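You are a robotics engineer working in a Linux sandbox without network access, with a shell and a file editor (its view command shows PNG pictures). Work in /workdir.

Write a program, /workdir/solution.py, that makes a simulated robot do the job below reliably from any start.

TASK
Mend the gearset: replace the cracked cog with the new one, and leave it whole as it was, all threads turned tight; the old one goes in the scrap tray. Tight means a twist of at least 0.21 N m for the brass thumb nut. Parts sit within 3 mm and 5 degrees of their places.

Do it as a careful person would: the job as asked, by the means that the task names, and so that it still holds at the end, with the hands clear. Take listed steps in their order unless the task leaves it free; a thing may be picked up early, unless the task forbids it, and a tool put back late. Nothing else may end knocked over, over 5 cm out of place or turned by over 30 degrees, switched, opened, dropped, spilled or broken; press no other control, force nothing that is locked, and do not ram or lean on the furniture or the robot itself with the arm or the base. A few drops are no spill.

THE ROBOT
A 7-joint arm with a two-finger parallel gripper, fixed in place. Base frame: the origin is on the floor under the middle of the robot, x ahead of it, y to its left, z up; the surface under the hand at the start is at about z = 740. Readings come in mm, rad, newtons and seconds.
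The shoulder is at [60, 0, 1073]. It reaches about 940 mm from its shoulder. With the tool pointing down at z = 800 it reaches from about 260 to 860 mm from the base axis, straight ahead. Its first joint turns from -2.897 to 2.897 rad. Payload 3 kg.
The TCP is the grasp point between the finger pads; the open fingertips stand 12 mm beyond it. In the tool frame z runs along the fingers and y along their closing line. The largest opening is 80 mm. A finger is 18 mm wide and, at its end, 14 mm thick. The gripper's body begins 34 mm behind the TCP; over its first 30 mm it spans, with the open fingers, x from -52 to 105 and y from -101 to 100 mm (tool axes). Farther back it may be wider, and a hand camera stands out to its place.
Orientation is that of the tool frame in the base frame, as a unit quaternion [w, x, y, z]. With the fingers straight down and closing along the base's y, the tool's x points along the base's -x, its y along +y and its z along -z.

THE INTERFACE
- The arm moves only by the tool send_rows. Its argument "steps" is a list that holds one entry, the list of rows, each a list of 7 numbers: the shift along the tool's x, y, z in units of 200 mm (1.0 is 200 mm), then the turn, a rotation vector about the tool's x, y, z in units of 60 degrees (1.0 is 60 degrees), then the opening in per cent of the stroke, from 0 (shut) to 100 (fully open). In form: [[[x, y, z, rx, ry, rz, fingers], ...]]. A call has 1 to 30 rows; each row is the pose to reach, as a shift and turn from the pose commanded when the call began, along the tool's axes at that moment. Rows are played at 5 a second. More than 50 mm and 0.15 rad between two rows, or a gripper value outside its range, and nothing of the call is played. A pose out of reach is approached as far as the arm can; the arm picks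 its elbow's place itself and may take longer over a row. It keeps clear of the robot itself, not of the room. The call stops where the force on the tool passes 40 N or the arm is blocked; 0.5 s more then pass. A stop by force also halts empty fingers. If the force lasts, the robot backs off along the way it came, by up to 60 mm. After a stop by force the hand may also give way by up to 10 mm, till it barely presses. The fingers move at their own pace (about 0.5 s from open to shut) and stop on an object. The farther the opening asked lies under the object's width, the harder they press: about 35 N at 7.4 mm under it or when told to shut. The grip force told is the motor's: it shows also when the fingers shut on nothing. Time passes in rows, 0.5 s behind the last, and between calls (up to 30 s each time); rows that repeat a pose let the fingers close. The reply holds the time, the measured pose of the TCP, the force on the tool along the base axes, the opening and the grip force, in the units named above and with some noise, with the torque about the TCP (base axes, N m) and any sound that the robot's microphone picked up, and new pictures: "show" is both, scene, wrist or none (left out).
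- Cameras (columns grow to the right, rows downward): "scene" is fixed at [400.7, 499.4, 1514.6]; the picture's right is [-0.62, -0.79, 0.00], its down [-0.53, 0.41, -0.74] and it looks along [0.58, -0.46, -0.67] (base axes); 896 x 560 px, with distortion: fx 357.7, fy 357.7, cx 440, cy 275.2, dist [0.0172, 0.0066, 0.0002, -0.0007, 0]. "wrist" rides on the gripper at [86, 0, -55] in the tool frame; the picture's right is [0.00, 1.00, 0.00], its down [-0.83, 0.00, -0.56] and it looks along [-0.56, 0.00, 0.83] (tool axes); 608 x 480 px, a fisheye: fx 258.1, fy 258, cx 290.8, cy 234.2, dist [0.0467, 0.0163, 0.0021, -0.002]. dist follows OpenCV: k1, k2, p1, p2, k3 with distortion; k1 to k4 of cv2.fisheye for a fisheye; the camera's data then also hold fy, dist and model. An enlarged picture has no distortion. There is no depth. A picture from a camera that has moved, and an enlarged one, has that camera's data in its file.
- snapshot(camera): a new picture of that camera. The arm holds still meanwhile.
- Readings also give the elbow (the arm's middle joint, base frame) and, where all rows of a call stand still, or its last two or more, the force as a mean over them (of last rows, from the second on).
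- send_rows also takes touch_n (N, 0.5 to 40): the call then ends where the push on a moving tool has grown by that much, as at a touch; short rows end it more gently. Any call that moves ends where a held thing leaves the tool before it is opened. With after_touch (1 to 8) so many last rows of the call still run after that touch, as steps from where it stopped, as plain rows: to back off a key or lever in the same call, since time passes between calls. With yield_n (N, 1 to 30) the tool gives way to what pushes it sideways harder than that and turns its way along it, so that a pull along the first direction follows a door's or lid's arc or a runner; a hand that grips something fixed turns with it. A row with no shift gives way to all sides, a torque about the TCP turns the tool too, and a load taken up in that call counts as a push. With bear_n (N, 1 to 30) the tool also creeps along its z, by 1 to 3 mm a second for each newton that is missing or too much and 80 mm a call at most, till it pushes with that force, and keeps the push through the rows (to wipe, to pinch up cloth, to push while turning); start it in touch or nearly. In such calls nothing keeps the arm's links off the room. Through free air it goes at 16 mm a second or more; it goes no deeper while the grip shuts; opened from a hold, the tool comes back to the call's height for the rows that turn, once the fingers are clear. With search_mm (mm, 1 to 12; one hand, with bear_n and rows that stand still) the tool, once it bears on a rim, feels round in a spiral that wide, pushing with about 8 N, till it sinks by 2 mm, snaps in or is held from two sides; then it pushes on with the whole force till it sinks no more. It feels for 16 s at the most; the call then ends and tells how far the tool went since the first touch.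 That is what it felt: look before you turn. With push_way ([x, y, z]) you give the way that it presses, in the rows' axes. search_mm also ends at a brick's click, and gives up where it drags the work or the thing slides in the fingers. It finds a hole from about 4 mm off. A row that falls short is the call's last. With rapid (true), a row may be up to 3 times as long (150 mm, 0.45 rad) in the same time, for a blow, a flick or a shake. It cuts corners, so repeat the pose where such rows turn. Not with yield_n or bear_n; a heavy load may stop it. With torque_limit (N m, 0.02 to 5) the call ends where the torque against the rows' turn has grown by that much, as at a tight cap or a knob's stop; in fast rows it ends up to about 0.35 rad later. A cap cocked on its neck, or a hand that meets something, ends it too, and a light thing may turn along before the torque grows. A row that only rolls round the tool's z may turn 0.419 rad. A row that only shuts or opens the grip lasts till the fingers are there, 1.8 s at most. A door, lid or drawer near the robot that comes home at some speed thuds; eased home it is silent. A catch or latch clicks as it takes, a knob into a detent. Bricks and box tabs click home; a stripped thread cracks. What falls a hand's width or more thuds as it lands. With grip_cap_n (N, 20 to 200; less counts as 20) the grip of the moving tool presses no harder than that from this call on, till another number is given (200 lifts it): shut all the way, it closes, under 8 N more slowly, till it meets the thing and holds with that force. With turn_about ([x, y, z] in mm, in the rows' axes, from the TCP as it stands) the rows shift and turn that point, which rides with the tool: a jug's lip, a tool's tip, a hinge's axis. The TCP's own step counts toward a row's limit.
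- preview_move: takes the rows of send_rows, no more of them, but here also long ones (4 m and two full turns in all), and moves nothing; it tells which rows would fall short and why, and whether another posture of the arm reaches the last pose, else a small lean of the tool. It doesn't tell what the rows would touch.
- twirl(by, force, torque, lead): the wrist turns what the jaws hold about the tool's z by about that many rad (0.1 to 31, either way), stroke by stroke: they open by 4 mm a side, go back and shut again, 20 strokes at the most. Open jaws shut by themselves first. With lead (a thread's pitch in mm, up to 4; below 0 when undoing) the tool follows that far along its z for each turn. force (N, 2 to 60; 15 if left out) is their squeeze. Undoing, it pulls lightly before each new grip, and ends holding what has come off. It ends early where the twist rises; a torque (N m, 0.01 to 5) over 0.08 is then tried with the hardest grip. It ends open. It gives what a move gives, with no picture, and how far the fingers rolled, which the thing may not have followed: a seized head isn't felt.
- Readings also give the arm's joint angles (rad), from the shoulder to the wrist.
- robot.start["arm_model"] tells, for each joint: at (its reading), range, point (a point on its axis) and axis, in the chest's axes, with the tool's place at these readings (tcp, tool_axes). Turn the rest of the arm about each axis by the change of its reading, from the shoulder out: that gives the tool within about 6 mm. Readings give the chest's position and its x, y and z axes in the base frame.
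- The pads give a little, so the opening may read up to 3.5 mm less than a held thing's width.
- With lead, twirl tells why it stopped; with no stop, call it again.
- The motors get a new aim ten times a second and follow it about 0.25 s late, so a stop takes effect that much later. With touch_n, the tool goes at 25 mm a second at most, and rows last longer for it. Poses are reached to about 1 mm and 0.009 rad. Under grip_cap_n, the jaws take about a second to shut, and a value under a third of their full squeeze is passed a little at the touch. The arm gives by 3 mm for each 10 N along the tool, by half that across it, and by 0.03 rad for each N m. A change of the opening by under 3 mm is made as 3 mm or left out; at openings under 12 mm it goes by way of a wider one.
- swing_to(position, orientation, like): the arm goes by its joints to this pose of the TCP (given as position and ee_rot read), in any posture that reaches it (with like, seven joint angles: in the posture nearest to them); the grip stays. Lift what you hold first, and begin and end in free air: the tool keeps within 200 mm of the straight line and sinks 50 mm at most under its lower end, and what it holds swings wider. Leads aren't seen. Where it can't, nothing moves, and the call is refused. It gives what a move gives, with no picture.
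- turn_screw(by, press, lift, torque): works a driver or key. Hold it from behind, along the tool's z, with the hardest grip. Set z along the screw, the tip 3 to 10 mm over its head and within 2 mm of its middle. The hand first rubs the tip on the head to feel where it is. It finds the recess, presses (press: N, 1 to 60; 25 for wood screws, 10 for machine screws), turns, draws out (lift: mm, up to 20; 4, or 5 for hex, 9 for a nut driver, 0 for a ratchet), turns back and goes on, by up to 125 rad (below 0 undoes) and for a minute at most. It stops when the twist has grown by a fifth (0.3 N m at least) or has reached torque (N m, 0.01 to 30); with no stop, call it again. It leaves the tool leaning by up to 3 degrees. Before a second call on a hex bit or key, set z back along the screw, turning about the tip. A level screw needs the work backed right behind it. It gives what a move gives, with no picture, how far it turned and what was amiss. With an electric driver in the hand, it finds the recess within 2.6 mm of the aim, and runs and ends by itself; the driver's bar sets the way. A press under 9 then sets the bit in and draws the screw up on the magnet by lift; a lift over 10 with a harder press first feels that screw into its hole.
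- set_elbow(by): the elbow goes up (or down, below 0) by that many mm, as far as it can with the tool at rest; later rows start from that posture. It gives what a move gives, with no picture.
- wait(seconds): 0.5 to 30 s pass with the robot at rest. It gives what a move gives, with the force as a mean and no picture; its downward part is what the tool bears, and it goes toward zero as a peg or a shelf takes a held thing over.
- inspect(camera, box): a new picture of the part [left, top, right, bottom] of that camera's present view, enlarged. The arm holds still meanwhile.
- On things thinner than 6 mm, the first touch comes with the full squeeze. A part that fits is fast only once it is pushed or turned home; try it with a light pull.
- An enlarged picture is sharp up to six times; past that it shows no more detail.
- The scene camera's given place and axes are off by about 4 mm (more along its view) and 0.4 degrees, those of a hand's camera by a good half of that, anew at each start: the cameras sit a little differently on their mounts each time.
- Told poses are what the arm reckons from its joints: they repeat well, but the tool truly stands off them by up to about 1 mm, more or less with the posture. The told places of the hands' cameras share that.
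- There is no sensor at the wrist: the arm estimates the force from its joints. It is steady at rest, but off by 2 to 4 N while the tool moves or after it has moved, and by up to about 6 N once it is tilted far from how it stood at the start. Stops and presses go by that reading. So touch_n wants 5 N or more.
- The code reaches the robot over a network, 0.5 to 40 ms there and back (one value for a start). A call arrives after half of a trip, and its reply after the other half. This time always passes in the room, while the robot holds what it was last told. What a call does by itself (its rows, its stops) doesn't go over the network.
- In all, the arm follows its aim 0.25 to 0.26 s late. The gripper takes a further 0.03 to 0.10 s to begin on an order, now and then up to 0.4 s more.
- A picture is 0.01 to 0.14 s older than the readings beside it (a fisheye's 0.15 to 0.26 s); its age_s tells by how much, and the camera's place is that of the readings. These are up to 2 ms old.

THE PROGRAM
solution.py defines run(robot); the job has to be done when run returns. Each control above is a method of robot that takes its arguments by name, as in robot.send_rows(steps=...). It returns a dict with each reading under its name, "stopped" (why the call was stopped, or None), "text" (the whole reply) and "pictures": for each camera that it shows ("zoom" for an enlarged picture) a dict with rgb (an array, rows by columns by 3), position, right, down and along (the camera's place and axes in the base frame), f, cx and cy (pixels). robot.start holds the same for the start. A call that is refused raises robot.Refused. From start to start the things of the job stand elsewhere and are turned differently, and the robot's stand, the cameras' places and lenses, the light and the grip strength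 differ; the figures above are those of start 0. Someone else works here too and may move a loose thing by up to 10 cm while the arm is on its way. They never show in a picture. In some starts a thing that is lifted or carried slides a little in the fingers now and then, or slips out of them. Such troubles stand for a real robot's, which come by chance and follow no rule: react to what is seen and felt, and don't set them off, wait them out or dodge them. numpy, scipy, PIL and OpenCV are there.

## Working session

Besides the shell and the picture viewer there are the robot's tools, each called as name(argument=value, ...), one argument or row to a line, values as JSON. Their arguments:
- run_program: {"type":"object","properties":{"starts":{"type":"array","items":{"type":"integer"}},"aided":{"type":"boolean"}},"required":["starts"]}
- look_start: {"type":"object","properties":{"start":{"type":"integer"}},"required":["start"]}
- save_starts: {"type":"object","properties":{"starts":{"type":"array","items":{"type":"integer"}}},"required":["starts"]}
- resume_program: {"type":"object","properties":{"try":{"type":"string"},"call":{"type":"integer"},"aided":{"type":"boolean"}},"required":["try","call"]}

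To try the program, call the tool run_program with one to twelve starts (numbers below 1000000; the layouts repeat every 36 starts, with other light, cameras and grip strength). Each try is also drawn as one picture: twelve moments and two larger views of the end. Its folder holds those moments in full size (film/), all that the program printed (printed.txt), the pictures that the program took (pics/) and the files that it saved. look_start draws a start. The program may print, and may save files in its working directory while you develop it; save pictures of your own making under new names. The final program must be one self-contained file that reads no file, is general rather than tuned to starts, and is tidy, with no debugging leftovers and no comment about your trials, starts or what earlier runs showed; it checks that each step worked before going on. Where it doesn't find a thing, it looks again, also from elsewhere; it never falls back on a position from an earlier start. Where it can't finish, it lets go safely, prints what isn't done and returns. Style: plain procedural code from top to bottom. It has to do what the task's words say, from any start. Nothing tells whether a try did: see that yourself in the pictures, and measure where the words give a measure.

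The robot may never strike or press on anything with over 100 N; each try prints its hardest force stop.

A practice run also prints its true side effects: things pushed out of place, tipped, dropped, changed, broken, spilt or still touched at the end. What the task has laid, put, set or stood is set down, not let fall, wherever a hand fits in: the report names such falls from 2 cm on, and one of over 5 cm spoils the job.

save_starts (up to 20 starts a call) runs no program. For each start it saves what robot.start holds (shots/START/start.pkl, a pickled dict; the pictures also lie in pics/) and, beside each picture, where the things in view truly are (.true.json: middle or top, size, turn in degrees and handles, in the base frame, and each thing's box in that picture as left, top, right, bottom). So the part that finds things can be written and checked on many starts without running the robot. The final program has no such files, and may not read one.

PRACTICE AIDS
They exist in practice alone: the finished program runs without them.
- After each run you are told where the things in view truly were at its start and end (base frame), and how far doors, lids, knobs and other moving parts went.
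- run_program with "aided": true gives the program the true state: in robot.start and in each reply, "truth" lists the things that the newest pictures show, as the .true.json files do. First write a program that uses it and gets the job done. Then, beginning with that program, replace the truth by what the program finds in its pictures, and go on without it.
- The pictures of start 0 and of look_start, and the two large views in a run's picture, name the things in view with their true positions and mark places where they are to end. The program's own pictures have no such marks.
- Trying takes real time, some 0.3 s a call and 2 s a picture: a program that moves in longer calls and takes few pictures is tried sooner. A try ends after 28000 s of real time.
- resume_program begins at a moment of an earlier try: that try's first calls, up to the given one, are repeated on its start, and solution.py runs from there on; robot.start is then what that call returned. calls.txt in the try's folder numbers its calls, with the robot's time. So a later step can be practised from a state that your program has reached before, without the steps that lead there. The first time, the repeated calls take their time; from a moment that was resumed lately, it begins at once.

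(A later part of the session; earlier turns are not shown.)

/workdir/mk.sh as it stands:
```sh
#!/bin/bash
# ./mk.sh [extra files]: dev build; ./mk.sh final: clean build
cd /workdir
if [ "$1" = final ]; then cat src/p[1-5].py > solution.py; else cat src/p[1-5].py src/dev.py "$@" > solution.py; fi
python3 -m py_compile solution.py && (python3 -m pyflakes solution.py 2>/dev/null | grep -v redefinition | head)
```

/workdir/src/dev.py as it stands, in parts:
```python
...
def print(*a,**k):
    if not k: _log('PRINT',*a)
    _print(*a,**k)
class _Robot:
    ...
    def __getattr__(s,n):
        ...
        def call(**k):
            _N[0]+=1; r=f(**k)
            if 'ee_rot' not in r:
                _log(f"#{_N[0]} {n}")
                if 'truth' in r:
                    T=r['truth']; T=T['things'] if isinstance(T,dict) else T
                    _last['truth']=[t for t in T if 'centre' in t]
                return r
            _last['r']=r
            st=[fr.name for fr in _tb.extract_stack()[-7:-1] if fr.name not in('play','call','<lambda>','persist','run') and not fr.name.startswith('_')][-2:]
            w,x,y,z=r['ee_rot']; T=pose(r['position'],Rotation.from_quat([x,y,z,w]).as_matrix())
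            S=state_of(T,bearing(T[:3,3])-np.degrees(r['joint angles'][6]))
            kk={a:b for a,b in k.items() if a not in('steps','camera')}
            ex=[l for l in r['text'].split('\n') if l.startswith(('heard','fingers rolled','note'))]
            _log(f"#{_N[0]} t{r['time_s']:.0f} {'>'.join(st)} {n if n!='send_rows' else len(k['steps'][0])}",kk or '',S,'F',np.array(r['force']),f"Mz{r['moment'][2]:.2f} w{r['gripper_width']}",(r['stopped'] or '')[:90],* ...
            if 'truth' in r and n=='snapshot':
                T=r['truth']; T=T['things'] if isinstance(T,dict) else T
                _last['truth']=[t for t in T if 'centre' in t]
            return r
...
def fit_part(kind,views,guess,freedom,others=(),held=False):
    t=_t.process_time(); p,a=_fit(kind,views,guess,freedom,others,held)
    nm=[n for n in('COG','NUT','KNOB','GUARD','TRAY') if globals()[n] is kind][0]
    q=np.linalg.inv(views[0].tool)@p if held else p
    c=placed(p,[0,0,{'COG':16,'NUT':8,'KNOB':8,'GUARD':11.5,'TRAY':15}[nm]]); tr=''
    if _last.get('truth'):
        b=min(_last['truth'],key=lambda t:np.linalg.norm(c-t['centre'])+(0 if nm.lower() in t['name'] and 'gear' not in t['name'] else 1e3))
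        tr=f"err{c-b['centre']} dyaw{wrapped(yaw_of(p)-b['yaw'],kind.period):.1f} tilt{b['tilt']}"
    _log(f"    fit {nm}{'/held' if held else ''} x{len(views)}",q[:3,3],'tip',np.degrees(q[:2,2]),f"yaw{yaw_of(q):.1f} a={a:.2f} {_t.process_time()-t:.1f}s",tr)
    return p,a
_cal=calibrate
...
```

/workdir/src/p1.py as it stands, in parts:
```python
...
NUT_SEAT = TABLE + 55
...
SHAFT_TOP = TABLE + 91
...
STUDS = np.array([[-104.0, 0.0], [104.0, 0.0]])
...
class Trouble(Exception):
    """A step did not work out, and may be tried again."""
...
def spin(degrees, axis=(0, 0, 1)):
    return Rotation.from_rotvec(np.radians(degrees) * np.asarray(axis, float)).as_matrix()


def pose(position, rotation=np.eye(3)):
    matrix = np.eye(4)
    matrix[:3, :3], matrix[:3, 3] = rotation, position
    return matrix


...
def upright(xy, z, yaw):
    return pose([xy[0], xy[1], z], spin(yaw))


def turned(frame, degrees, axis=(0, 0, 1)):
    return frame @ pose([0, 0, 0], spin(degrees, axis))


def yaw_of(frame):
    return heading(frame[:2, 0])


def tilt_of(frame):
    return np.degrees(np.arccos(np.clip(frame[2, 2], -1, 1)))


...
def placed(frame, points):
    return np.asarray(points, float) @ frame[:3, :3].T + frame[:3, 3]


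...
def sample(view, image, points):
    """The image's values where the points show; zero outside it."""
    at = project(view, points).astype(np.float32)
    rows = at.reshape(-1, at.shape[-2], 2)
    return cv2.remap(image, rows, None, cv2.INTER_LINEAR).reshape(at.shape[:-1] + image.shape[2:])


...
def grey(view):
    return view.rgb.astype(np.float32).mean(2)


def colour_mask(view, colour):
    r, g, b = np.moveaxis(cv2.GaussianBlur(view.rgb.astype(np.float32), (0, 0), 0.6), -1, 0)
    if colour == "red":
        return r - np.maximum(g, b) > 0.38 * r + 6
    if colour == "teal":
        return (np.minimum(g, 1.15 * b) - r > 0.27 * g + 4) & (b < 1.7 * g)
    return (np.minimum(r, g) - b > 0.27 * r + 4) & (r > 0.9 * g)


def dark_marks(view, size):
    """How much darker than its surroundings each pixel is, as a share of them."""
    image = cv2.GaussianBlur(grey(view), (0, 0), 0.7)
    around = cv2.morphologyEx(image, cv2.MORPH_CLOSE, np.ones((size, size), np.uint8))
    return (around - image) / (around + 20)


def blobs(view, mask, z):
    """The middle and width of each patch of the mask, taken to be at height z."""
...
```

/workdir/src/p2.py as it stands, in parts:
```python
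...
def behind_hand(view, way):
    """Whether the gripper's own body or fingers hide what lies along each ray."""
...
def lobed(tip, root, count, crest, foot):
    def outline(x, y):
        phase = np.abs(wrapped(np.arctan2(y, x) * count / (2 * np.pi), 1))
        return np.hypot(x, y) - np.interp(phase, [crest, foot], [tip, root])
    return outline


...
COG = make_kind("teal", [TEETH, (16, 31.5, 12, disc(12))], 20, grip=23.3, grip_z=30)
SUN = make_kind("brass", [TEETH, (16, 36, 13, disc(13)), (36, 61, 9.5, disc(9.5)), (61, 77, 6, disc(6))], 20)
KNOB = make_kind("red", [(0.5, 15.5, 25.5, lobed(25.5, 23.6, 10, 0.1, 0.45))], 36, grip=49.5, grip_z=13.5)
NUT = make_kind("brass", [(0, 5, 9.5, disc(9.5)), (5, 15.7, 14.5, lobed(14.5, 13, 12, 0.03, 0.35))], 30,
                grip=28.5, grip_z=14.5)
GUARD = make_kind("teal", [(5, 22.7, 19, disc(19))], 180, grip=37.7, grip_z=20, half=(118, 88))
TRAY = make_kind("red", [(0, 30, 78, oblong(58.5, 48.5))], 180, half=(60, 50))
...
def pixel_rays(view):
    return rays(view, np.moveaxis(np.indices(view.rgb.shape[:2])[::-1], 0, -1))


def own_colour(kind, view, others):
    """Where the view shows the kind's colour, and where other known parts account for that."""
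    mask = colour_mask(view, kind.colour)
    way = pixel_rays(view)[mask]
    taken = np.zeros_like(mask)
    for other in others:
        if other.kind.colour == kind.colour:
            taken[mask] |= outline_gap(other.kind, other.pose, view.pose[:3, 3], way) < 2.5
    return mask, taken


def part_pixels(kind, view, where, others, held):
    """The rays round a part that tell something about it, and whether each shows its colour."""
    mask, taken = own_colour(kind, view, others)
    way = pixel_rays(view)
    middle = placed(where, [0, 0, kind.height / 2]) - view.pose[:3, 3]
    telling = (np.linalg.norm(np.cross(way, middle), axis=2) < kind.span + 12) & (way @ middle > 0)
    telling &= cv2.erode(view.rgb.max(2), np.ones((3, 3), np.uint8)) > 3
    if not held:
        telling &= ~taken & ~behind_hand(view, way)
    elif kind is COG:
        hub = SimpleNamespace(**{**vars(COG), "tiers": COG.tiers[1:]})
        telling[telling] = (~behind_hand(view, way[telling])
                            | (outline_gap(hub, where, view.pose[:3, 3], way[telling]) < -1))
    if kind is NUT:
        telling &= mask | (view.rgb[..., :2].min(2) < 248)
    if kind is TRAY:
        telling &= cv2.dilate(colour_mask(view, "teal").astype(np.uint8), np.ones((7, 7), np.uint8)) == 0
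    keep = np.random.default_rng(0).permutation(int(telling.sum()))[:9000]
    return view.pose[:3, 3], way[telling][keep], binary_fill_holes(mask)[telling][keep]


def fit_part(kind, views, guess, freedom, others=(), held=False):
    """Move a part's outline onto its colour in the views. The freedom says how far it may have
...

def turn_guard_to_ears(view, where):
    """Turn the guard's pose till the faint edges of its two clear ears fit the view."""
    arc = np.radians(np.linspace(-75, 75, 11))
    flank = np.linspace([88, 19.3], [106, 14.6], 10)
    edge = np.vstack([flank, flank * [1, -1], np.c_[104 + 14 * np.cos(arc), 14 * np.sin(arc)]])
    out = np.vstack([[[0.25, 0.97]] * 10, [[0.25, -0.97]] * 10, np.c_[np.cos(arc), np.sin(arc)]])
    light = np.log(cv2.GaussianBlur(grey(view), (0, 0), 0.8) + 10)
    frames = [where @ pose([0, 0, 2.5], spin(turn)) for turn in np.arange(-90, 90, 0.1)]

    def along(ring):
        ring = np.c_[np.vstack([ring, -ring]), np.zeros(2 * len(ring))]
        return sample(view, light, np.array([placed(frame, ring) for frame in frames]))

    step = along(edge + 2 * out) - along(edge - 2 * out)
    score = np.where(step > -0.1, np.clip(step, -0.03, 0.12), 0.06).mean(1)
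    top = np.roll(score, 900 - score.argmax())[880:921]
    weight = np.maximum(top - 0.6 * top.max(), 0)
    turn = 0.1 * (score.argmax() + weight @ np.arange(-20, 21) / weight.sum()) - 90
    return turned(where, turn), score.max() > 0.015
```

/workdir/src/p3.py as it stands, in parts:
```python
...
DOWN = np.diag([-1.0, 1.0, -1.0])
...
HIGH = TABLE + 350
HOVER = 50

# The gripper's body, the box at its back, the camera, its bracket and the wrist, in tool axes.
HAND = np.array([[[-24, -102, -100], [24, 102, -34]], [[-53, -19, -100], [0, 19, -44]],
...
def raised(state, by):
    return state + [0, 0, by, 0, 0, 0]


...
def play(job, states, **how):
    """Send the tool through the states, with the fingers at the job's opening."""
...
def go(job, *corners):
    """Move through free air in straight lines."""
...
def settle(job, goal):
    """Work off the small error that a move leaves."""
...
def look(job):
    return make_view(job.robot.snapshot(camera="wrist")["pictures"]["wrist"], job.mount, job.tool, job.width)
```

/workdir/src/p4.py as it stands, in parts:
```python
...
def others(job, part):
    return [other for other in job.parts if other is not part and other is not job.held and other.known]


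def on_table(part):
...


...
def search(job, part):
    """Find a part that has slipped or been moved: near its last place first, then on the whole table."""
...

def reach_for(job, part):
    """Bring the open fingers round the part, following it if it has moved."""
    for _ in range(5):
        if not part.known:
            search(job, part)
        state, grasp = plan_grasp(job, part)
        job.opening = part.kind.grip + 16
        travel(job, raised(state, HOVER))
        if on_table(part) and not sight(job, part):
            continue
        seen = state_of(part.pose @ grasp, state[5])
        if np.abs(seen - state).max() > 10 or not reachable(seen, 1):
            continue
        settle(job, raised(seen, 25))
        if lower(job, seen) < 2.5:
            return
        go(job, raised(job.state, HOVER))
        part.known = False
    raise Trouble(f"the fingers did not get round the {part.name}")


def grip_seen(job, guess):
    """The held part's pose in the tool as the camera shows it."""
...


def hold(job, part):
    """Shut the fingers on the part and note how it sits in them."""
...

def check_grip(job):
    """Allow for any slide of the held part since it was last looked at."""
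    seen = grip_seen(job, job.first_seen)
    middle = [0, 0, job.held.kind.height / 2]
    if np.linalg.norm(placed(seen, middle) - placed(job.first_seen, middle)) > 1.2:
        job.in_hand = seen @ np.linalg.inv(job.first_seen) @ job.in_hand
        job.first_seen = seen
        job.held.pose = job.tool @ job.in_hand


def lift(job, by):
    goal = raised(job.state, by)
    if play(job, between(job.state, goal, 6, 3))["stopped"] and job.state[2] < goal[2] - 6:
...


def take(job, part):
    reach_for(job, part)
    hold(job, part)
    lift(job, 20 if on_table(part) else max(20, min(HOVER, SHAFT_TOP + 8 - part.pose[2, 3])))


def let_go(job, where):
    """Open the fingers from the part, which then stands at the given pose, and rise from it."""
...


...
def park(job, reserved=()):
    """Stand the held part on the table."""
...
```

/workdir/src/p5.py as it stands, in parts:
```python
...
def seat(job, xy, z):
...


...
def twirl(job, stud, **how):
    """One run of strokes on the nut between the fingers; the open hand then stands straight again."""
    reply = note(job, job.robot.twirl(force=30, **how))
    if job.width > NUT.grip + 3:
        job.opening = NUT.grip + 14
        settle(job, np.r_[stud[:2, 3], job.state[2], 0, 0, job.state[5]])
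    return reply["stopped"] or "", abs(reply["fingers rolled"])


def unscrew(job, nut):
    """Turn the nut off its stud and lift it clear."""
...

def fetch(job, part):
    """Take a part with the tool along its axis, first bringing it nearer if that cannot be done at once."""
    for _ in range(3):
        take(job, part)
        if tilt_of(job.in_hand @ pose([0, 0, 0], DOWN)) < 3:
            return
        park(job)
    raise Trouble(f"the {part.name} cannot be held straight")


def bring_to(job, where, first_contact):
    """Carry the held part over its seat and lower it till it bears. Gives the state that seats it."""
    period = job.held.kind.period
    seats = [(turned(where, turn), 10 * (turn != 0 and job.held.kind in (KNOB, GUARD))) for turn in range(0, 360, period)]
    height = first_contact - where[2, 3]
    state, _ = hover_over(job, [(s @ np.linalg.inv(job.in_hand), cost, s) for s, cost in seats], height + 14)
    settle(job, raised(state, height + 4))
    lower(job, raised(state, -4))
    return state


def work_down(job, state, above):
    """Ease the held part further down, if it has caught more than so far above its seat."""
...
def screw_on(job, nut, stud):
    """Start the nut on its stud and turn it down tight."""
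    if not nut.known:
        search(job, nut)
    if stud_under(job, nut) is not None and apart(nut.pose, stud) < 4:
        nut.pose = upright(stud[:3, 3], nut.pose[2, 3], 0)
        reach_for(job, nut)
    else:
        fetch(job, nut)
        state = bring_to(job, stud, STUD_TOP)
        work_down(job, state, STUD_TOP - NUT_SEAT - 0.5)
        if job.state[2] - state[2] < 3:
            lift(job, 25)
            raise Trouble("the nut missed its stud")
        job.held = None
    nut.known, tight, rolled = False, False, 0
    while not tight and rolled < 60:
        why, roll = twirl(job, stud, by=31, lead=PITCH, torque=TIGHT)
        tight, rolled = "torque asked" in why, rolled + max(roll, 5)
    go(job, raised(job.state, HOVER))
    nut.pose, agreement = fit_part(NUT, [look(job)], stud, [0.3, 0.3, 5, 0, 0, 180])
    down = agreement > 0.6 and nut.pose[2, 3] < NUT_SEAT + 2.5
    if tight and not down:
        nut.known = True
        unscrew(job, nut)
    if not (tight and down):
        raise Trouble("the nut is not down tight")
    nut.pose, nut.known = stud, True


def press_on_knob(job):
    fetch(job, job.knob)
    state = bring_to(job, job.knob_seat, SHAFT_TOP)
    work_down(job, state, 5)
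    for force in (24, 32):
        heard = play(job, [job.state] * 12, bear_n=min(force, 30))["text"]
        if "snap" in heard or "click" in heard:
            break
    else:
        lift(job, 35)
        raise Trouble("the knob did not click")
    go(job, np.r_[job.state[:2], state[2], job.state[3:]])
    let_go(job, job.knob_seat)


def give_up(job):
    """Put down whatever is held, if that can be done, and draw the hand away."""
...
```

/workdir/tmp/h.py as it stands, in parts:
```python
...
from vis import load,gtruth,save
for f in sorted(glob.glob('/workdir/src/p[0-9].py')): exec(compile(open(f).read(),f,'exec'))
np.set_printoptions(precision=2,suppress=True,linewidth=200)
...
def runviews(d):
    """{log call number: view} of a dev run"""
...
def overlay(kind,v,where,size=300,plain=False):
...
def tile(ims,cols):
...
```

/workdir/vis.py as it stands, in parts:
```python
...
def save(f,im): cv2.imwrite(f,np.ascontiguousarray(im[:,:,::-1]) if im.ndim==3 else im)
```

View /workdir/tmp/o.png

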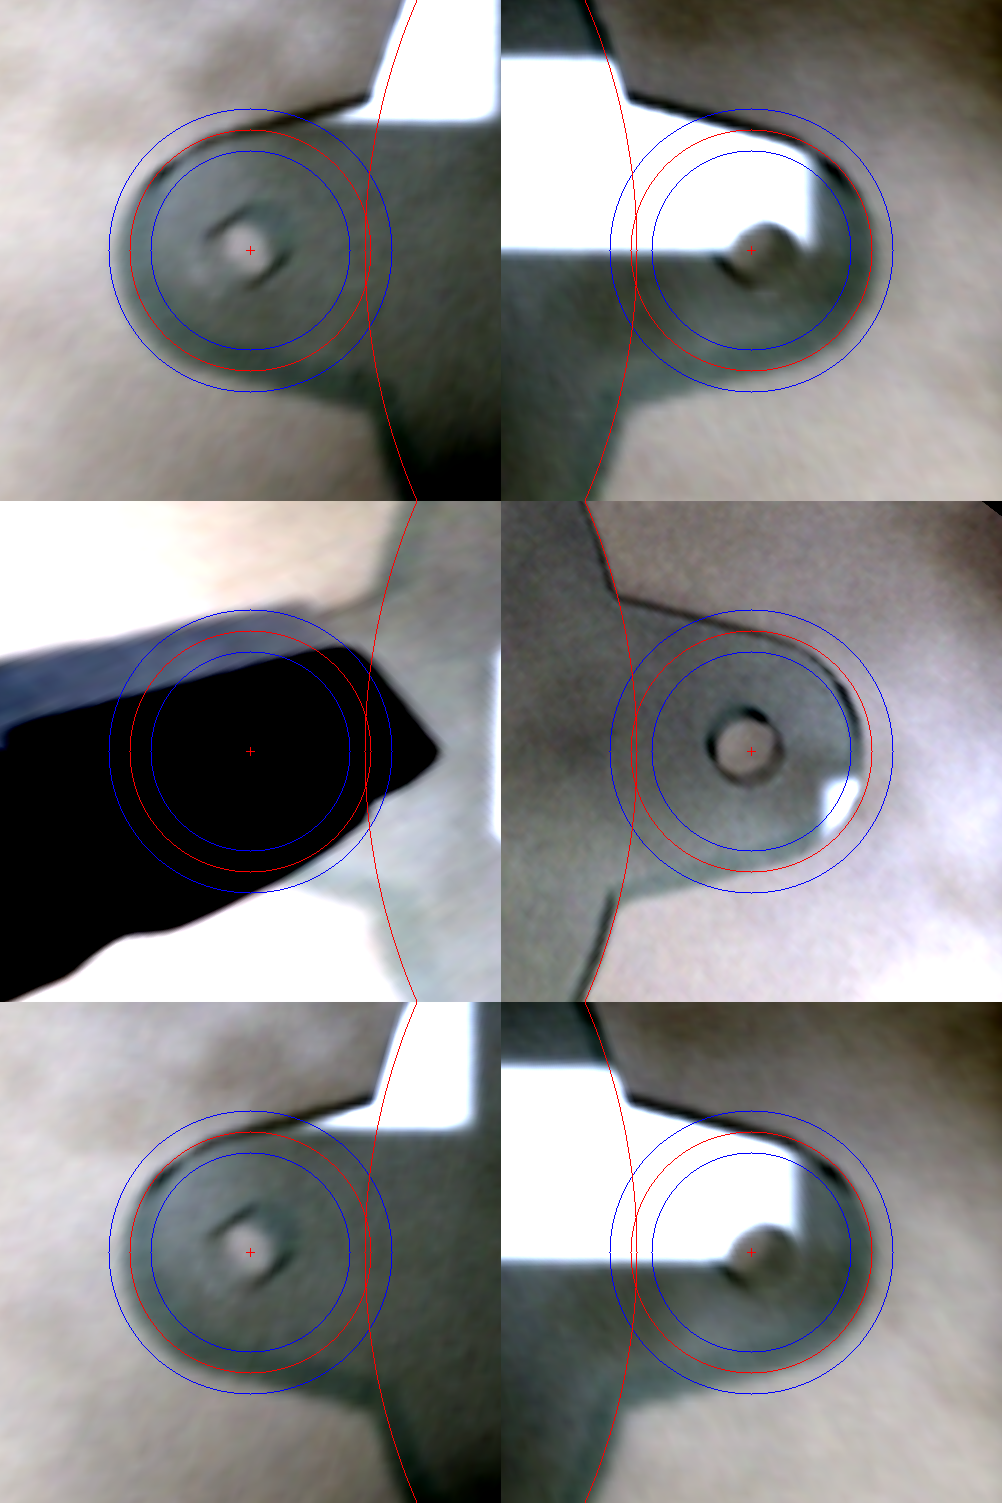

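```bash
cd /workdir; python3 - <<'EOF'
import re
def sub(f,a,b,n=1):
    s=open(f).read(); assert s.count(a)>=1,(f,a); 
    if n==1: assert s.count(a)==1,(f,a,s.count(a))
    open(f,'w').write(s.replace(a,b))
sub('src/p1.py',"return r - np.maximum(g, b) > 0.38 * r + 6","return (r - g > 0.22 * r + 5) & (np.abs(g - b) < 0.5 * (r - g))")
sub('src/p2.py',"""    if kind is TRAY:
        telling &= cv2.dilate(colour_mask(view, "teal").astype(np.uint8), np.ones((7, 7), np.uint8)) == 0
""","""    if kind is TRAY or kind is COG:
        in_front = colour_mask(view, "teal" if kind is TRAY else "brass")
        telling &= cv2.dilate(in_front.astype(np.uint8), np.ones((7, 7), np.uint8)) == 0
""")
s=open('src/p2.py').read(); i=s.index('def turn_guard_to_ears')
open('src/p2.py','w').write(s[:i]+'''def turn_guard_to_ears(view, where):
    """Turn the guard's pose till the faint edges of its two clear ears fit the view."""
    arc = np.radians(np.linspace(-75, 75, 9))
    flank = np.linspace([90, 20.8], [106, 16.7], 10)
    out = np.vstack([[[0.25, 0.97]] * 10, [[0.25, -0.97]] * 10, np.c_[np.cos(arc), np.sin(arc)]])
    edge = np.vstack([flank, flank * [1, -1], STUDS[1] + 16.7 * out[20:]])
    light = np.log(cv2.GaussianBlur(grey(view), (0, 0), 0.8) + 10)
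    light[behind_hand(view, pixel_rays(view)) | (view.rgb.max(2) < 20)] = np.nan
    frames = [where @ pose([0, 0, 2.5], spin(turn)) for turn in np.arange(-90, 90, 0.1)]

    def along(ring):
        ring = np.c_[np.vstack([ring, -ring]), np.zeros(2 * len(ring))]
        return sample(view, light, np.array([placed(frame, ring) for frame in frames]))

    step = np.nan_to_num(along(edge + 1.5 * out) - along(edge - 1.5 * out))
    score = np.where(step < -0.12, 0.04, np.clip(step, -0.05, 0.08)).mean(1)
    top = np.roll(score, 900 - score.argmax())[880:921]
    weight = np.maximum(top - 0.6 * top.max(), 1e-9)
    turn = 0.1 * (score.argmax() + weight @ np.arange(-20, 21) / weight.sum()) - 90
    return turned(where, turn), score.max()
''')
EOF
cat > tmp/t3.py <<'EOF'
exec(open('/workdir/tmp/h.py').read())
V,idx=runviews('014_start0')
for n in (90,132,134,136,138,140,144):
    v=V(n); p=fit_part(GUARD,[v],upright((636,382.3),740,-50),[20,20,0,0,0,0])[0]; q,s=turn_guard_to_ears(v,p); print(n,yaw_of(q),s)
def ih(x,y,z,yaw): return pose([x,y,z],spin(yaw)@np.diag([1,-1,-1.]))
for n,k,p in ((28,KNOB,ih(0,0,13.5,-143.5)),(31,KNOB,ih(0,0,13.5,-143.5)),(227,KNOB,ih(0,0,13.5,-143.5)),(247,KNOB,ih(0,0,13.5,-72)),(250,KNOB,ih(0,0,13.5,-72)),(100,COG,ih(0,0,30,-10)),(103,COG,ih(0,0,30,-10)),(118,COG,ih(0,0,30,-30)),(121,COG,ih(0,0,30,-30)),(128,COG,ih(0,0,30,-30)),(83,GUARD,ih(0,0,20,-90)),(86,GUARD,ih(0,0,20,-90)),(150,GUARD,ih(0,0,20,-90)),(153,GUARD,ih(0,0,20,-90))):
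    v=V(n); f,a=fit_part(k,[v],v.tool@p,[3,1,5,0.7,3,0 if k is GUARD else 4],held=True); q=np.linalg.inv(v.tool)@f; print(n,q[:3,3],np.degrees(q[:2,2]),round(yaw_of(q),1),round(a,2))
EOF
python3 tmp/t3.py
```

```text
90 -90.4089801377583 0.057635896
132 -91.09226809286707 0.042241972
134 -90.51021395454889 0.06274003
136 -91.17285887710361 0.039284494
138 -90.53718356250175 0.060974836
140 -91.21190995665641 0.038665928
144 -90.54524096325018 0.05877313
28 [ 3.27  0.16 12.06] [-0.92 -0.01] -143.9 0.98
31 [ 3.24  0.08 12.17] [-1.1   0.08] -143.8 0.98
227 [ 3.23  0.02 12.06] [-1.41  0.08] -143.5 0.99
247 [ 3.01  0.   11.74] [ 1.93 -0.23] -72.1 0.98
250 [ 3.42 -0.08 12.17] [-0.49 -0.07] -72.4 0.98
100 [-0.81 -0.18 30.12] [ 0.34 -0.13] -7.1 0.9
103 [-2.79 -0.09 32.04] [-1.87 -0.06] -7.7 0.91
118 [-2.8  -0.32 36.69] [-3.2  -0.19] -30.1 0.89
121 [ 0.78  0.16 31.35] [-2.4   0.18] -30.8 0.97
128 [ 0.75 -0.08 29.08] [0.94 0.11] -31.1 0.99
83 [ 4.39 -0.08 18.35] [-7.31  0.07] -90.0 0.75
86 [ 0.64 -0.1  19.72] [-1.57  0.04] -90.0 0.97
150 [ 0.97 -0.1  20.28] [-1.24  0.02] -90.0 0.98
153 [-0.06 -0.16 20.92] [-0.52 -0.07] -90.0 0.97
```

```bash
cd /workdir; python3 - <<'EOF'
s=open('src/p1.py').read(); i=s.index('def colour_mask'); j=s.index('def dark_marks')
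open('src/p1.py','w').write(s[:i]+'''def colour_mask(view, colour):
    """The pixels of a colour, out to where it has faded to half its strength."""
    r, g, b = np.moveaxis(cv2.GaussianBlur(view.rgb.astype(np.float32), (0, 0), 0.6), -1, 0)
    if colour == "red":
        strength = r - g
        mask = (strength > 0.22 * r + 5) & (np.abs(g - b) < 0.5 * strength)
    elif colour == "teal":
        strength = np.minimum(g, 1.15 * b) - r
        mask = (strength > 0.27 * g + 4) & (b < 1.7 * g)
    else:
        strength = np.minimum(r, g) - b
        mask = (strength > 0.27 * r + 4) & (r > 0.9 * g)
    core = mask & (strength > 0.55 * cv2.dilate(strength * mask, np.ones((7, 7), np.uint8)))
    return mask & (cv2.morphologyEx(core.astype(np.uint8), cv2.MORPH_CLOSE, np.ones((5, 5), np.uint8)) > 0)


'''+s[j:])
EOF
cat >> tmp/t3.py <<'EOF'
ims=[]
for n,k,p in ((28,KNOB,ih(0,0,13.5,-143.5)),(250,KNOB,ih(0,0,13.5,-72)),(118,COG,ih(0,0,30,-30)),(83,GUARD,ih(0,0,20,-90)),(153,GUARD,ih(0,0,20,-90)),(169,NUT,ih(0,0,14.5,-120))):
    v=V(n); ims.append(overlay(k,v,v.tool@p,450))
save('/workdir/tmp/o.png',tile(ims,3))
EOF
python3 tmp/t3.py
```

```text
90 -90.41658074982534 0.05781377
132 -91.09343144608057 0.042237803
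134 -90.50968944948426 0.063131936
136 -91.1766101636681 0.039277084
138 -90.53875460372154 0.06078918
140 -91.20964134744126 0.03867105
144 -90.5446319055316 0.05882818
28 [ 2.22  0.06 12.69] [-0.43 -0.02] -143.8 0.99
31 [ 2.31  0.01 12.76] [-0.63  0.04] -143.8 0.99
227 [ 2.19 -0.03 12.69] [-0.95  0.1 ] -143.4 0.99
247 [ 2.28 -0.01 12.77] [ 0.91 -0.12] -72.6 0.99
250 [ 2.39 -0.03 12.9 ] [ 0.21 -0.13] -72.4 0.99
100 [-0.71 -0.24 30.13] [-0.38 -0.15] -6.7 0.89
103 [-2.83 -0.09 32.08] [-1.9  -0.08] -7.7 0.91
118 [-3.09 -0.51 36.95] [-3.66 -0.25] -29.7 0.88
121 [ 0.32  0.21 31.5 ] [-1.26  0.15] -30.7 0.96
128 [ 0.82 -0.1  29.08] [0.81 0.08] -31.0 0.98
83 [ 2.53  0.01 19.55] [-5.93  0.03] -90.0 0.75
86 [-0.19 -0.05 20.25] [-0.72  0.08] -90.0 0.98
150 [ 0.03 -0.05 20.87] [-0.42  0.07] -90.0 0.99
153 [-0.83 -0.06 21.39] [0.18 0.  ] -90.0 0.98
```

View /workdir/tmp/o.png

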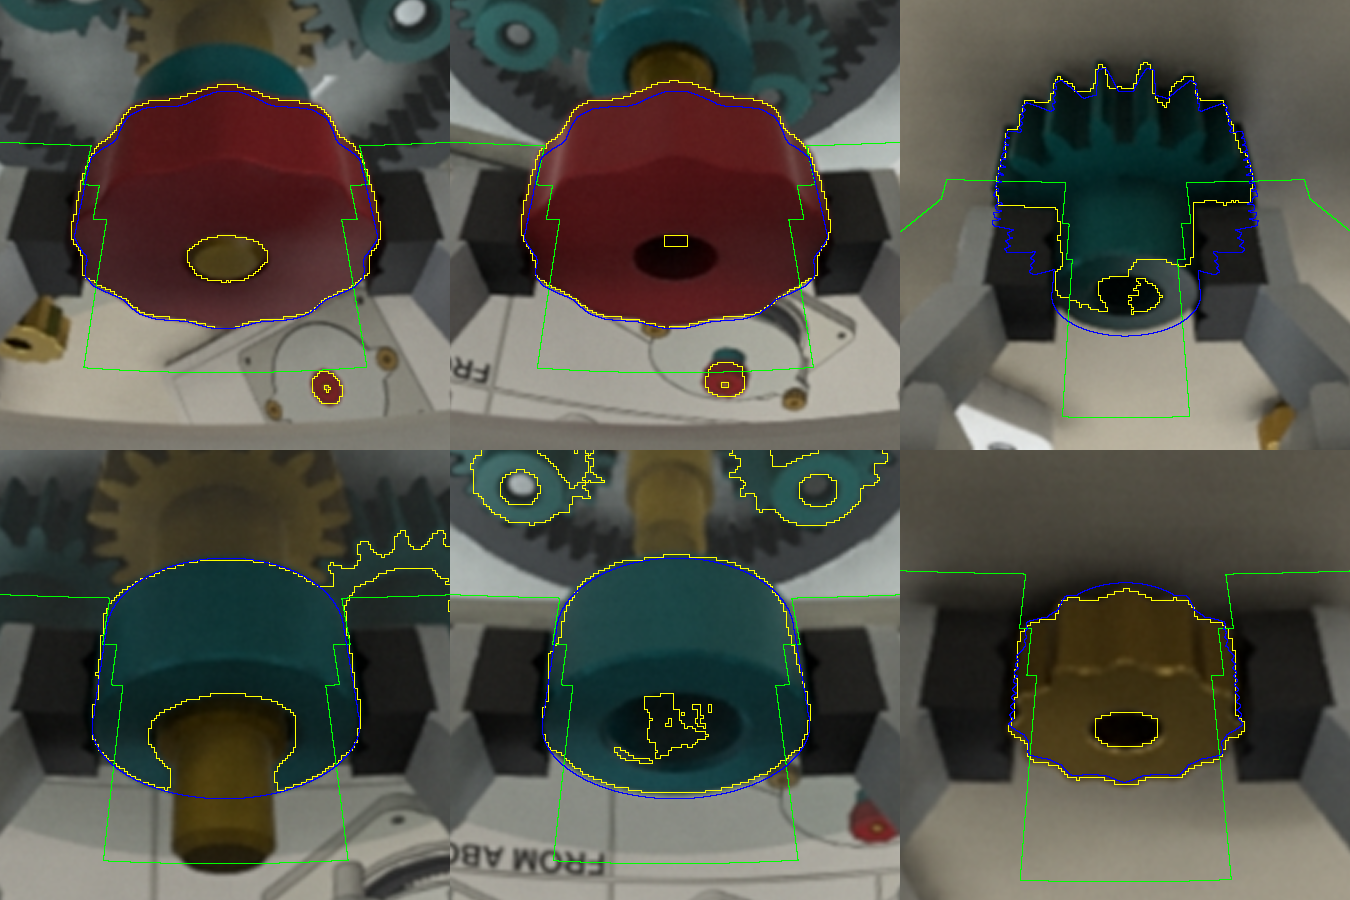

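```bash
cd /workdir; cat > tmp/sub.py <<'EOF'
def sub(f,a,b,n=1):
    f='/workdir/src/'+f+'.py'
    s=open(f).read(); assert s.count(a)>=1,(f,a)
    if n==1: assert s.count(a)==1,(f,a,s.count(a))
    open(f,'w').write(s.replace(a,b))
def redef(f,name,new):
    import re
    f='/workdir/src/'+f+'.py'
    s=open(f).read(); i=s.index('def '+name+'('); m=re.search(r'\n\n\n(?=\S)',s[i:]); j=i+m.start()+1 if m else len(s)
    new=new.strip('\n')
    open(f,'w').write(s[:i]+new+'\n'+s[j:] if new else s[:i]+s[j:].lstrip('\n'))
EOF
python3 - <<'EOF'
exec(open('/workdir/tmp/sub.py').read())
sub('p1','def colour_mask(view, colour):','def colour_mask(view, colour, faint=False):')
sub('p1','(strength > 0.27 * g + 4) & (b < 1.7 * g)','(strength > (0.14 if faint else 0.27) * g + 4) & (b < 1.7 * g)')
sub('p2','lobed(25.5, 23.6, 10, 0.1, 0.45))]','lobed(26, 24.1, 10, 0.1, 0.45))]')
sub('p2','[(0.5, 15.5, 25.5,','[(0.2, 15.7, 26,')
sub('p2','def own_colour(kind, view, others):','def own_colour(kind, view, others, faint=False):')
sub('p2','mask = colour_mask(view, kind.colour)\n','mask = colour_mask(view, kind.colour, faint)\n')
sub('p2','mask, taken = own_colour(kind, view, others)','mask, taken = own_colour(kind, view, others, faint=held)')
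sub('p2','if kind is TRAY or kind is COG:','if kind is TRAY or kind.colour == "teal":')
EOF
python3 tmp/t3.py | tail -14
```

```text
28 [ 0.3   0.1  14.08] [-0.69 -0.06] -143.9 0.99
31 [ 0.5   0.05 14.06] [-0.83  0.  ] -144.1 0.99
227 [ 0.14  0.07 14.18] [-0.83  0.09] -144.0 0.99
247 [ 0.66  0.01 13.9 ] [ 0.52 -0.2 ] -72.5 0.99
250 [ 0.7  -0.03 14.12] [ 0.02 -0.05] -72.7 0.99
100 [ 0.29 -0.22 29.64] [-1.39  0.03] -6.9 0.89
103 [-2.3  -0.16 31.32] [-2.07 -0.23] -7.4 0.93
118 [-0.47 -0.39 32.58] [-1.11 -0.2 ] -30.3 0.93
121 [ 0.72  0.12 31.17] [-1.06  0.13] -30.5 0.96
128 [ 1.66 -0.11 28.63] [0.58 0.11] -30.7 0.99
83 [ 1.82 -0.03 19.27] [-2.54  0.18] -90.0 0.93
86 [ 0.43 -0.   19.87] [-1.33  0.05] -90.0 0.99
150 [ 0.35  0.03 20.64] [-0.66 -0.04] -90.0 0.99
153 [ 0.16 -0.04 20.83] [-0.13  0.08] -90.0 0.99
```

```bash
cd /workdir; python3 - <<'EOF'
exec(open('/workdir/tmp/sub.py').read())
redef('p3','settle','')
sub('p4','settle(job, raised(seen, 25))','go(job, raised(seen, 25))')
sub('p5','settle(job, np.r_[stud[:2, 3], job.state[2], 0, 0, job.state[5]])','go(job, np.r_[stud[:2, 3], job.state[2], 0, 0, job.state[5]])')
sub('p5','settle(job, raised(state, height + 4))','go(job, raised(state, height + 4))')
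sub('p2','return turned(where, turn), score.max()\n','return turned(where, turn), score.max() > 0.022\n')
redef('p4','check_grip','''
def check_grip(job):
    """Allow for any slide of the held part since it was last looked at. The camera tells a shift
    across its view much better than one along it."""
    seen = grip_seen(job, job.first_seen)
    middle = [0, 0, job.held.kind.height / 2]
    shift = placed(seen, middle) - placed(job.first_seen, middle)
    if np.linalg.norm(np.cross(shift, SIGHT_LINE)) > 1.3 or abs(shift @ SIGHT_LINE) > 3.5:
        job.in_hand = seen @ np.linalg.inv(job.first_seen) @ job.in_hand
        job.first_seen = seen
        job.held.pose = job.tool @ job.in_hand
''')
sub('p3','HOVER = 50\n','HOVER = 50\nSIGHT_LINE = np.array([-0.82, 0, 0.57])\n')
redef('p5','fetch','''
def fetch(job, part):
    """Take a part from the table with the tool along its axis, first standing it there or
    bringing it nearer if that cannot be done at once."""
    for _ in range(3):
        take(job, part)
        if part.stood and tilt_of(job.in_hand @ pose([0, 0, 0], DOWN)) < 3:
            return
        park(job)
    raise Trouble(f"the {part.name} cannot be held straight")
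''')
sub('p4','''    reach_for(job, part)
    hold(job, part)
    lift(job, 20 if on_table(part) else max(20, min(HOVER, SHAFT_TOP + 8 - part.pose[2, 3])))''','''    """Pick a part up. Tells whether it stood on the table."""
    reach_for(job, part)
    stood = on_table(part)
    hold(job, part)
    lift(job, 20 if stood else np.clip(SHAFT_TOP + 8 - part.pose[2, 3], 20, HOVER))
    return stood''')
sub('p5','''        take(job, part)
        if part.stood and tilt_of''','''        if take(job, part) and tilt_of''')
redef('p5','put_on','''
def is_seated(job, part, where):
    """Look whether the part that was let go stands down on its seat."""
    kind = part.kind
    part.pose, agreement = fit_part(kind, [look(job)], where, [0.3, 0.3, 5, 0, 0, 0 if kind is GUARD else 180],
                                    others(job, part))
    part.known = agreement > 0.6 and part.pose[2, 3] < where[2, 3] + 2.5
    if part.known:
        part.pose = where
    return part.known


def put_on(job, part, where, first_contact):
    """Fit the cog or the guard."""
    fetch(job, part)
    work_down(job, bring_to(job, where, first_contact), 2.5)
    let_go(job, where)
    if not is_seated(job, part, where):
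        raise Trouble(f"the {part.name} is not down on its seat")
''')
sub('p5','''    nut.pose, agreement = fit_part(NUT, [look(job)], stud, [0.3, 0.3, 5, 0, 0, 180])
    down = agreement > 0.6 and nut.pose[2, 3] < NUT_SEAT + 2.5
    if tight and not down:
        nut.known = True
        unscrew(job, nut)
    if not (tight and down):
        raise Trouble("the nut is not down tight")
    nut.pose, nut.known = stud, True
''','''    down = is_seated(job, nut, stud)
    if tight and not down:
        nut.known = True
        unscrew(job, nut)
    if not (tight and down):
        raise Trouble("the nut is not down tight")
''')
sub('p5','''    for force in (24, 32):
        heard = play(job, [job.state] * 12, bear_n=min(force, 30))["text"]''','''    for force in (24, 30):
        heard = play(job, [job.state] * 12, bear_n=force)["text"]''')
sub('p5','''    go(job, np.r_[job.state[:2], state[2], job.state[3:]])
    let_go(job, job.knob_seat)
''','''    let_go(job, job.knob_seat)
    if not is_seated(job, job.knob, job.knob_seat):
        raise Trouble("the knob is not down on its seat")
''')
sub('dev','''tilt{b['tilt']}"
''','''tilt{b['tilt']}"
        if held: tr+=f" TRUE{placed(np.linalg.inv(views[0].tool),b['centre'])}"
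''')
sub('dev',"""if fr.name not in('play',""","""if fr.name not in('play','go',""")
EOF
./mk.sh; grep -n "settle" src/*.py
```

```text
(no output)
```

run_program(
  starts=[1,8,9,17,27,3],
  aided=true,
)

```text
start 1: the program ran to its end; ended at 1022 s after 192 calls; force stops 0; side effects: none; picture: runs/015_start1/film.png
truly, at the start (base frame, mm): ring gear middle [685.0, 145.0, 762.0], turned -90.0 degrees; sun gear middle [685.0, 145.0, 792.0], turned -90.0 degrees; cog middle [776.0, 357.0, 756.0], turned 156.0 degrees; cog middle [707.0, 107.0, 770.0], turned -60.0 degrees; cog middle [707.0, 183.0, 770.0], turned 60.0 degrees; clear guard middle [685.0, 145.0, 801.0], turned -90.0 degrees; brass thumb nut middle [685.0, 249.0, 803.0], turned -90.0 degrees; brass thumb nut middle [685.0, 41.0, 803.0], turned -90.0 degrees; red hand knob middle [685.0, 145.0, 823.0], turned -90.0 degrees; cracked cog middle [641.0, 145.0, 770.0], turned 180.0 degrees; scrap tray top [703.0, -60.0, 744.0], turned -96.0 degrees
truly, at the end (base frame, mm): ring gear middle [684.0, 144.0, 762.0], turned -92.0 degrees; sun gear middle [685.0, 145.0, 792.0], turned -85.0 degrees; cog middle [641.0, 144.0, 770.0], turned -63.0 degrees; cog middle [707.0, 106.0, 770.0], turned -68.0 degrees; cog middle [707.0, 183.0, 770.0], turned 55.0 degrees; clear guard middle [685.0, 145.0, 801.0], turned -90.0 degrees; brass thumb nut middle [685.0, 249.0, 803.0], turned -113.0 degrees; brass thumb nut middle [685.0, 41.0, 803.0], turned 35.0 degrees; red hand knob middle [685.0, 145.0, 823.0], turned -90.0 degrees; cracked cog middle [705.0, -61.0, 760.0], turned 150.0 degrees; scrap tray top [703.0, -60.0, 744.0], turned -96.0 degrees; leaflet middle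 [930.0, 124.0, 873.0], turned -89.0 degrees; scrap tray middle [703.0, -60.0, 755.0], turned -96.0 degrees
The gearset is mended and the cracked cog is in the scrap tray.
calls 192 sim 1021.7

start 8: the program ran to its end; ended at 1247 s after 213 calls; force stops 0; side effects: none; picture: runs/015_start8/film.png
truly, at the start (base frame, mm): ring gear middle [608.0, 332.0, 762.0], turned 135.0 degrees; sun gear middle [608.0, 332.0, 792.0], turned 135.0 degrees; cog middle [831.0, 192.0, 756.0], turned -45.0 degrees; cog middle [566.0, 344.0, 770.0], turned 165.0 degrees; cog middle [620.0, 290.0, 770.0], turned -75.0 degrees; clear guard middle [608.0, 332.0, 801.0], turned 135.0 degrees; brass thumb nut middle [682.0, 259.0, 803.0], turned 135.0 degrees; brass thumb nut middle [535.0, 406.0, 803.0], turned 135.0 degrees; red hand knob middle [608.0, 332.0, 823.0], turned 135.0 degrees; cracked cog middle [639.0, 363.0, 770.0], turned 45.0 degrees; scrap tray top [288.0, 429.0, 744.0], turned 98.0 degrees; leaflet middle [455.0, 134.0, 873.0], turned 137.0 degrees
truly, at the end (base frame, mm): ring gear middle [608.0, 332.0, 762.0], turned 135.0 degrees; sun gear middle [608.0, 332.0, 792.0], turned 134.0 degrees; cog middle [640.0, 363.0, 770.0], turned -153.0 degrees; cog middle [566.0, 344.0, 770.0], turned 165.0 degrees; cog middle [620.0, 290.0, 770.0], turned -75.0 degrees; clear guard middle [608.0, 332.0, 801.0], turned 136.0 degrees; brass thumb nut middle [682.0, 259.0, 803.0], turned 168.0 degrees; brass thumb nut middle [535.0, 406.0, 803.0], turned 111.0 degrees; red hand knob middle [608.0, 332.0, 823.0], turned 135.0 degrees; cracked cog middle [283.0, 429.0, 760.0], turned 125.0 degrees; scrap tray top [288.0, 429.0, 744.0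], turned 98.0 degrees; leaflet middle [455.0, 134.0, 873.0], turned 137.0 degrees; scrap tray middle [288.0, 429.0, 755.0], turned 98.0 degrees
Again: the nut is not down tight.
The gearset is mended and the cracked cog is in the scrap tray.
calls 213 sim 1247.3

start 9: the program ran to its end; ended at 978 s after 198 calls; force stops 0; side effects: none; picture: runs/015_start9/film.png
truly, at the start (base frame, mm): ring gear middle [346.0, 693.0, 762.0], turned -45.0 degrees; sun gear middle [346.0, 693.0, 792.0], turned -45.0 degrees; cog middle [21.0, 662.0, 756.0], turned 160.0 degrees; cog middle [389.0, 682.0, 770.0], turned -15.0 degrees; cog middle [335.0, 736.0, 770.0], turned 105.0 degrees; clear guard middle [346.0, 693.0, 801.0], turned -45.0 degrees; brass thumb nut middle [273.0, 767.0, 803.0], turned -45.0 degrees; brass thumb nut middle [420.0, 620.0, 803.0], turned -45.0 degrees; red hand knob middle [346.0, 693.0, 823.0], turned -45.0 degrees; cracked cog middle [315.0, 662.0, 770.0], turned -135.0 degrees; scrap tray top [672.0, 566.0, 744.0], turned -43.0 degrees
truly, at the end (base frame, mm): ring gear middle [347.0, 692.0, 762.0], turned -45.0 degrees; sun gear middle [346.0, 693.0, 792.0], turned -47.0 degrees; cog middle [315.0, 662.0, 770.0], turned 149.0 degrees; cog middle [389.0, 682.0, 770.0], turned -15.0 degrees; cog middle [335.0, 736.0, 770.0], turned 106.0 degrees; clear guard middle [346.0, 694.0, 801.0], turned -45.0 degrees; brass thumb nut middle [273.0, 767.0, 803.0], turned 111.0 degrees; brass thumb nut middle [420.0, 620.0, 803.0], turned -67.0 degrees; red hand knob middle [346.0, 693.0, 823.0], turned -44.0 degrees; cracked cog middle [664.0, 560.0, 760.0], turned -116.0 degrees; scrap tray top [672.0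, 566.0, 744.0], turned -43.0 degrees; leaflet middle [499.0, 834.0, 873.0], turned -47.0 degrees; scrap tray middle [672.0, 566.0, 755.0], turned -43.0 degrees
Again: the knob left the fingers.
The gearset is mended and the cracked cog is in the scrap tray.
calls 198 sim 978.1

start 17: the program ran to its end; ended at 954 s after 178 calls; force stops 0; side effects: none; picture: runs/015_start17/film.png
truly, at the start (base frame, mm): ring gear middle [382.0, 658.0, 762.0], turned -45.0 degrees; sun gear middle [382.0, 658.0, 792.0], turned -45.0 degrees; cog middle [69.0, 846.0, 756.0], turned 95.0 degrees; cog middle [424.0, 646.0, 770.0], turned -15.0 degrees; cog middle [370.0, 700.0, 770.0], turned 105.0 degrees; clear guard middle [382.0, 658.0, 801.0], turned -45.0 degrees; brass thumb nut middle [308.0, 731.0, 803.0], turned -45.0 degrees; brass thumb nut middle [455.0, 584.0, 803.0], turned -45.0 degrees; red hand knob middle [382.0, 658.0, 823.0], turned -45.0 degrees; cracked cog middle [351.0, 626.0, 770.0], turned -135.0 degrees; scrap tray top [666.0, 508.0, 744.0], turned -73.0 degrees
truly, at the end (base frame, mm): ring gear middle [382.0, 657.0, 762.0], turned -44.0 degrees; sun gear middle [381.0, 658.0, 792.0], turned -46.0 degrees; cog middle [69.0, 846.0, 756.0], turned 95.0 degrees; cog middle [424.0, 646.0, 770.0], turned -15.0 degrees; cog middle [370.0, 700.0, 770.0], turned 105.0 degrees; clear guard middle [201.0, 476.0, 751.0], turned -46.0 degrees; brass thumb nut middle [156.0, 714.0, 748.0], turned -15.0 degrees; brass thumb nut middle [429.0, 419.0, 748.0], turned -45.0 degrees; red hand knob middle [512.0, 470.0, 748.0], turned -45.0 degrees; cracked cog middle [668.0, 506.0, 760.0], turned 173.0 degrees; scrap tray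 top [666.0, 508.0, 744.0], turned -73.0 degrees
Again: the fingers did not get round the new cog.
Stopped: the hand cannot get at the new cog. Not done: fit the new cog; put the guard back; tighten the first nut; tighten the second nut; press the knob on.
calls 178 sim 953.9

start 27: the program ran to its end; ended at 1001 s after 191 calls; force stops 0; side effects: none; picture: runs/015_start27/film.png
truly, at the start (base frame, mm): ring gear middle [346.0, 693.0, 762.0], turned -45.0 degrees; sun gear middle [346.0, 693.0, 792.0], turned -45.0 degrees; cog middle [167.0, 803.0, 756.0], turned -5.0 degrees; cog middle [389.0, 682.0, 770.0], turned -15.0 degrees; cog middle [335.0, 735.0, 770.0], turned 105.0 degrees; clear guard middle [346.0, 693.0, 801.0], turned -45.0 degrees; brass thumb nut middle [273.0, 767.0, 803.0], turned -45.0 degrees; brass thumb nut middle [420.0, 619.0, 803.0], turned -45.0 degrees; red hand knob middle [346.0, 693.0, 823.0], turned -45.0 degrees; cracked cog middle [315.0, 662.0, 770.0], turned -135.0 degrees; scrap tray top [565.0, 502.0, 744.0], turned -50.0 degrees; scrap tray middle [565.0, 502.0, 755.0], turned -50.0 degrees
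truly, at the end (base frame, mm): ring gear middle [346.0, 693.0, 762.0], turned -45.0 degrees; sun gear middle [347.0, 693.0, 792.0], turned -45.0 degrees; cog middle [316.0, 662.0, 770.0], turned -14.0 degrees; cog middle [335.0, 735.0, 770.0], turned 105.0 degrees; clear guard middle [347.0, 693.0, 801.0], turned -45.0 degrees; brass thumb nut middle [273.0, 767.0, 803.0], turned -45.0 degrees; brass thumb nut middle [420.0, 619.0, 803.0], turned 18.0 degrees; red hand knob middle [347.0, 693.0, 823.0], turned -45.0 degrees; cracked cog middle [569.0, 502.0, 760.0], turned -179.0 degrees; scrap tray top [565.0, 502.0, 744.0], turned -50.0 degrees; leaflet middle [446.0, 910.0, 873.0], turned -48.0 degrees; scrap tray middle [565.0, 502.0, 755.0], turned -50.0 degrees
The gearset is mended and the cracked cog is in the scrap tray.
calls 191 sim 1000.9

start 3: the program ran to its end; ended at 297 s after 58 calls; force stops 0; side effects: none; picture: runs/015_start3/film.png
truly, at the start (base frame, mm): ring gear middle [685.0, 145.0, 762.0], turned -90.0 degrees; sun gear middle [685.0, 145.0, 792.0], turned -90.0 degrees; cog middle [696.0, 428.0, 756.0], turned -77.0 degrees; cog middle [707.0, 107.0, 770.0], turned -60.0 degrees; cog middle [707.0, 183.0, 770.0], turned 60.0 degrees; clear guard middle [685.0, 145.0, 801.0], turned -90.0 degrees; brass thumb nut middle [685.0, 249.0, 803.0], turned -90.0 degrees; brass thumb nut middle [685.0, 41.0, 803.0], turned -90.0 degrees; red hand knob middle [685.0, 145.0, 823.0], turned -90.0 degrees; cracked cog middle [641.0, 145.0, 770.0], turned -180.0 degrees; scrap tray top [735.0, -130.0, 744.0], turned -121.0 degrees; scrap tray middle [735.0, -130.0, 755.0], turned -121.0 degrees
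truly, at the end (base frame, mm): ring gear middle [685.0, 145.0, 762.0], turned -90.0 degrees; cog middle [696.0, 428.0, 756.0], turned -77.0 degrees; cog middle [707.0, 183.0, 770.0], turned 60.0 degrees; clear guard middle [685.0, 145.0, 801.0], turned -90.0 degrees; brass thumb nut middle [600.0, 362.0, 755.0], turned -121.0 degrees; red hand knob middle [573.0, -71.0, 748.0], turned -91.0 degrees; scrap tray top [735.0, -130.0, 744.0], turned -121.0 degrees; leaflet middle [919.0, 196.0, 873.0], turned -95.0 degrees
Again: the nut left the fingers.
Stopped: the hand cannot get at the nut. Not done: undo the first nut; undo the second nut; lift off the guard; tell which cog is cracked; put the cracked cog in the scrap tray; fit the new cog; put the guard back; tighten the first nut; tighten the second nut; press the knob on.
calls 58 sim 297.4
```

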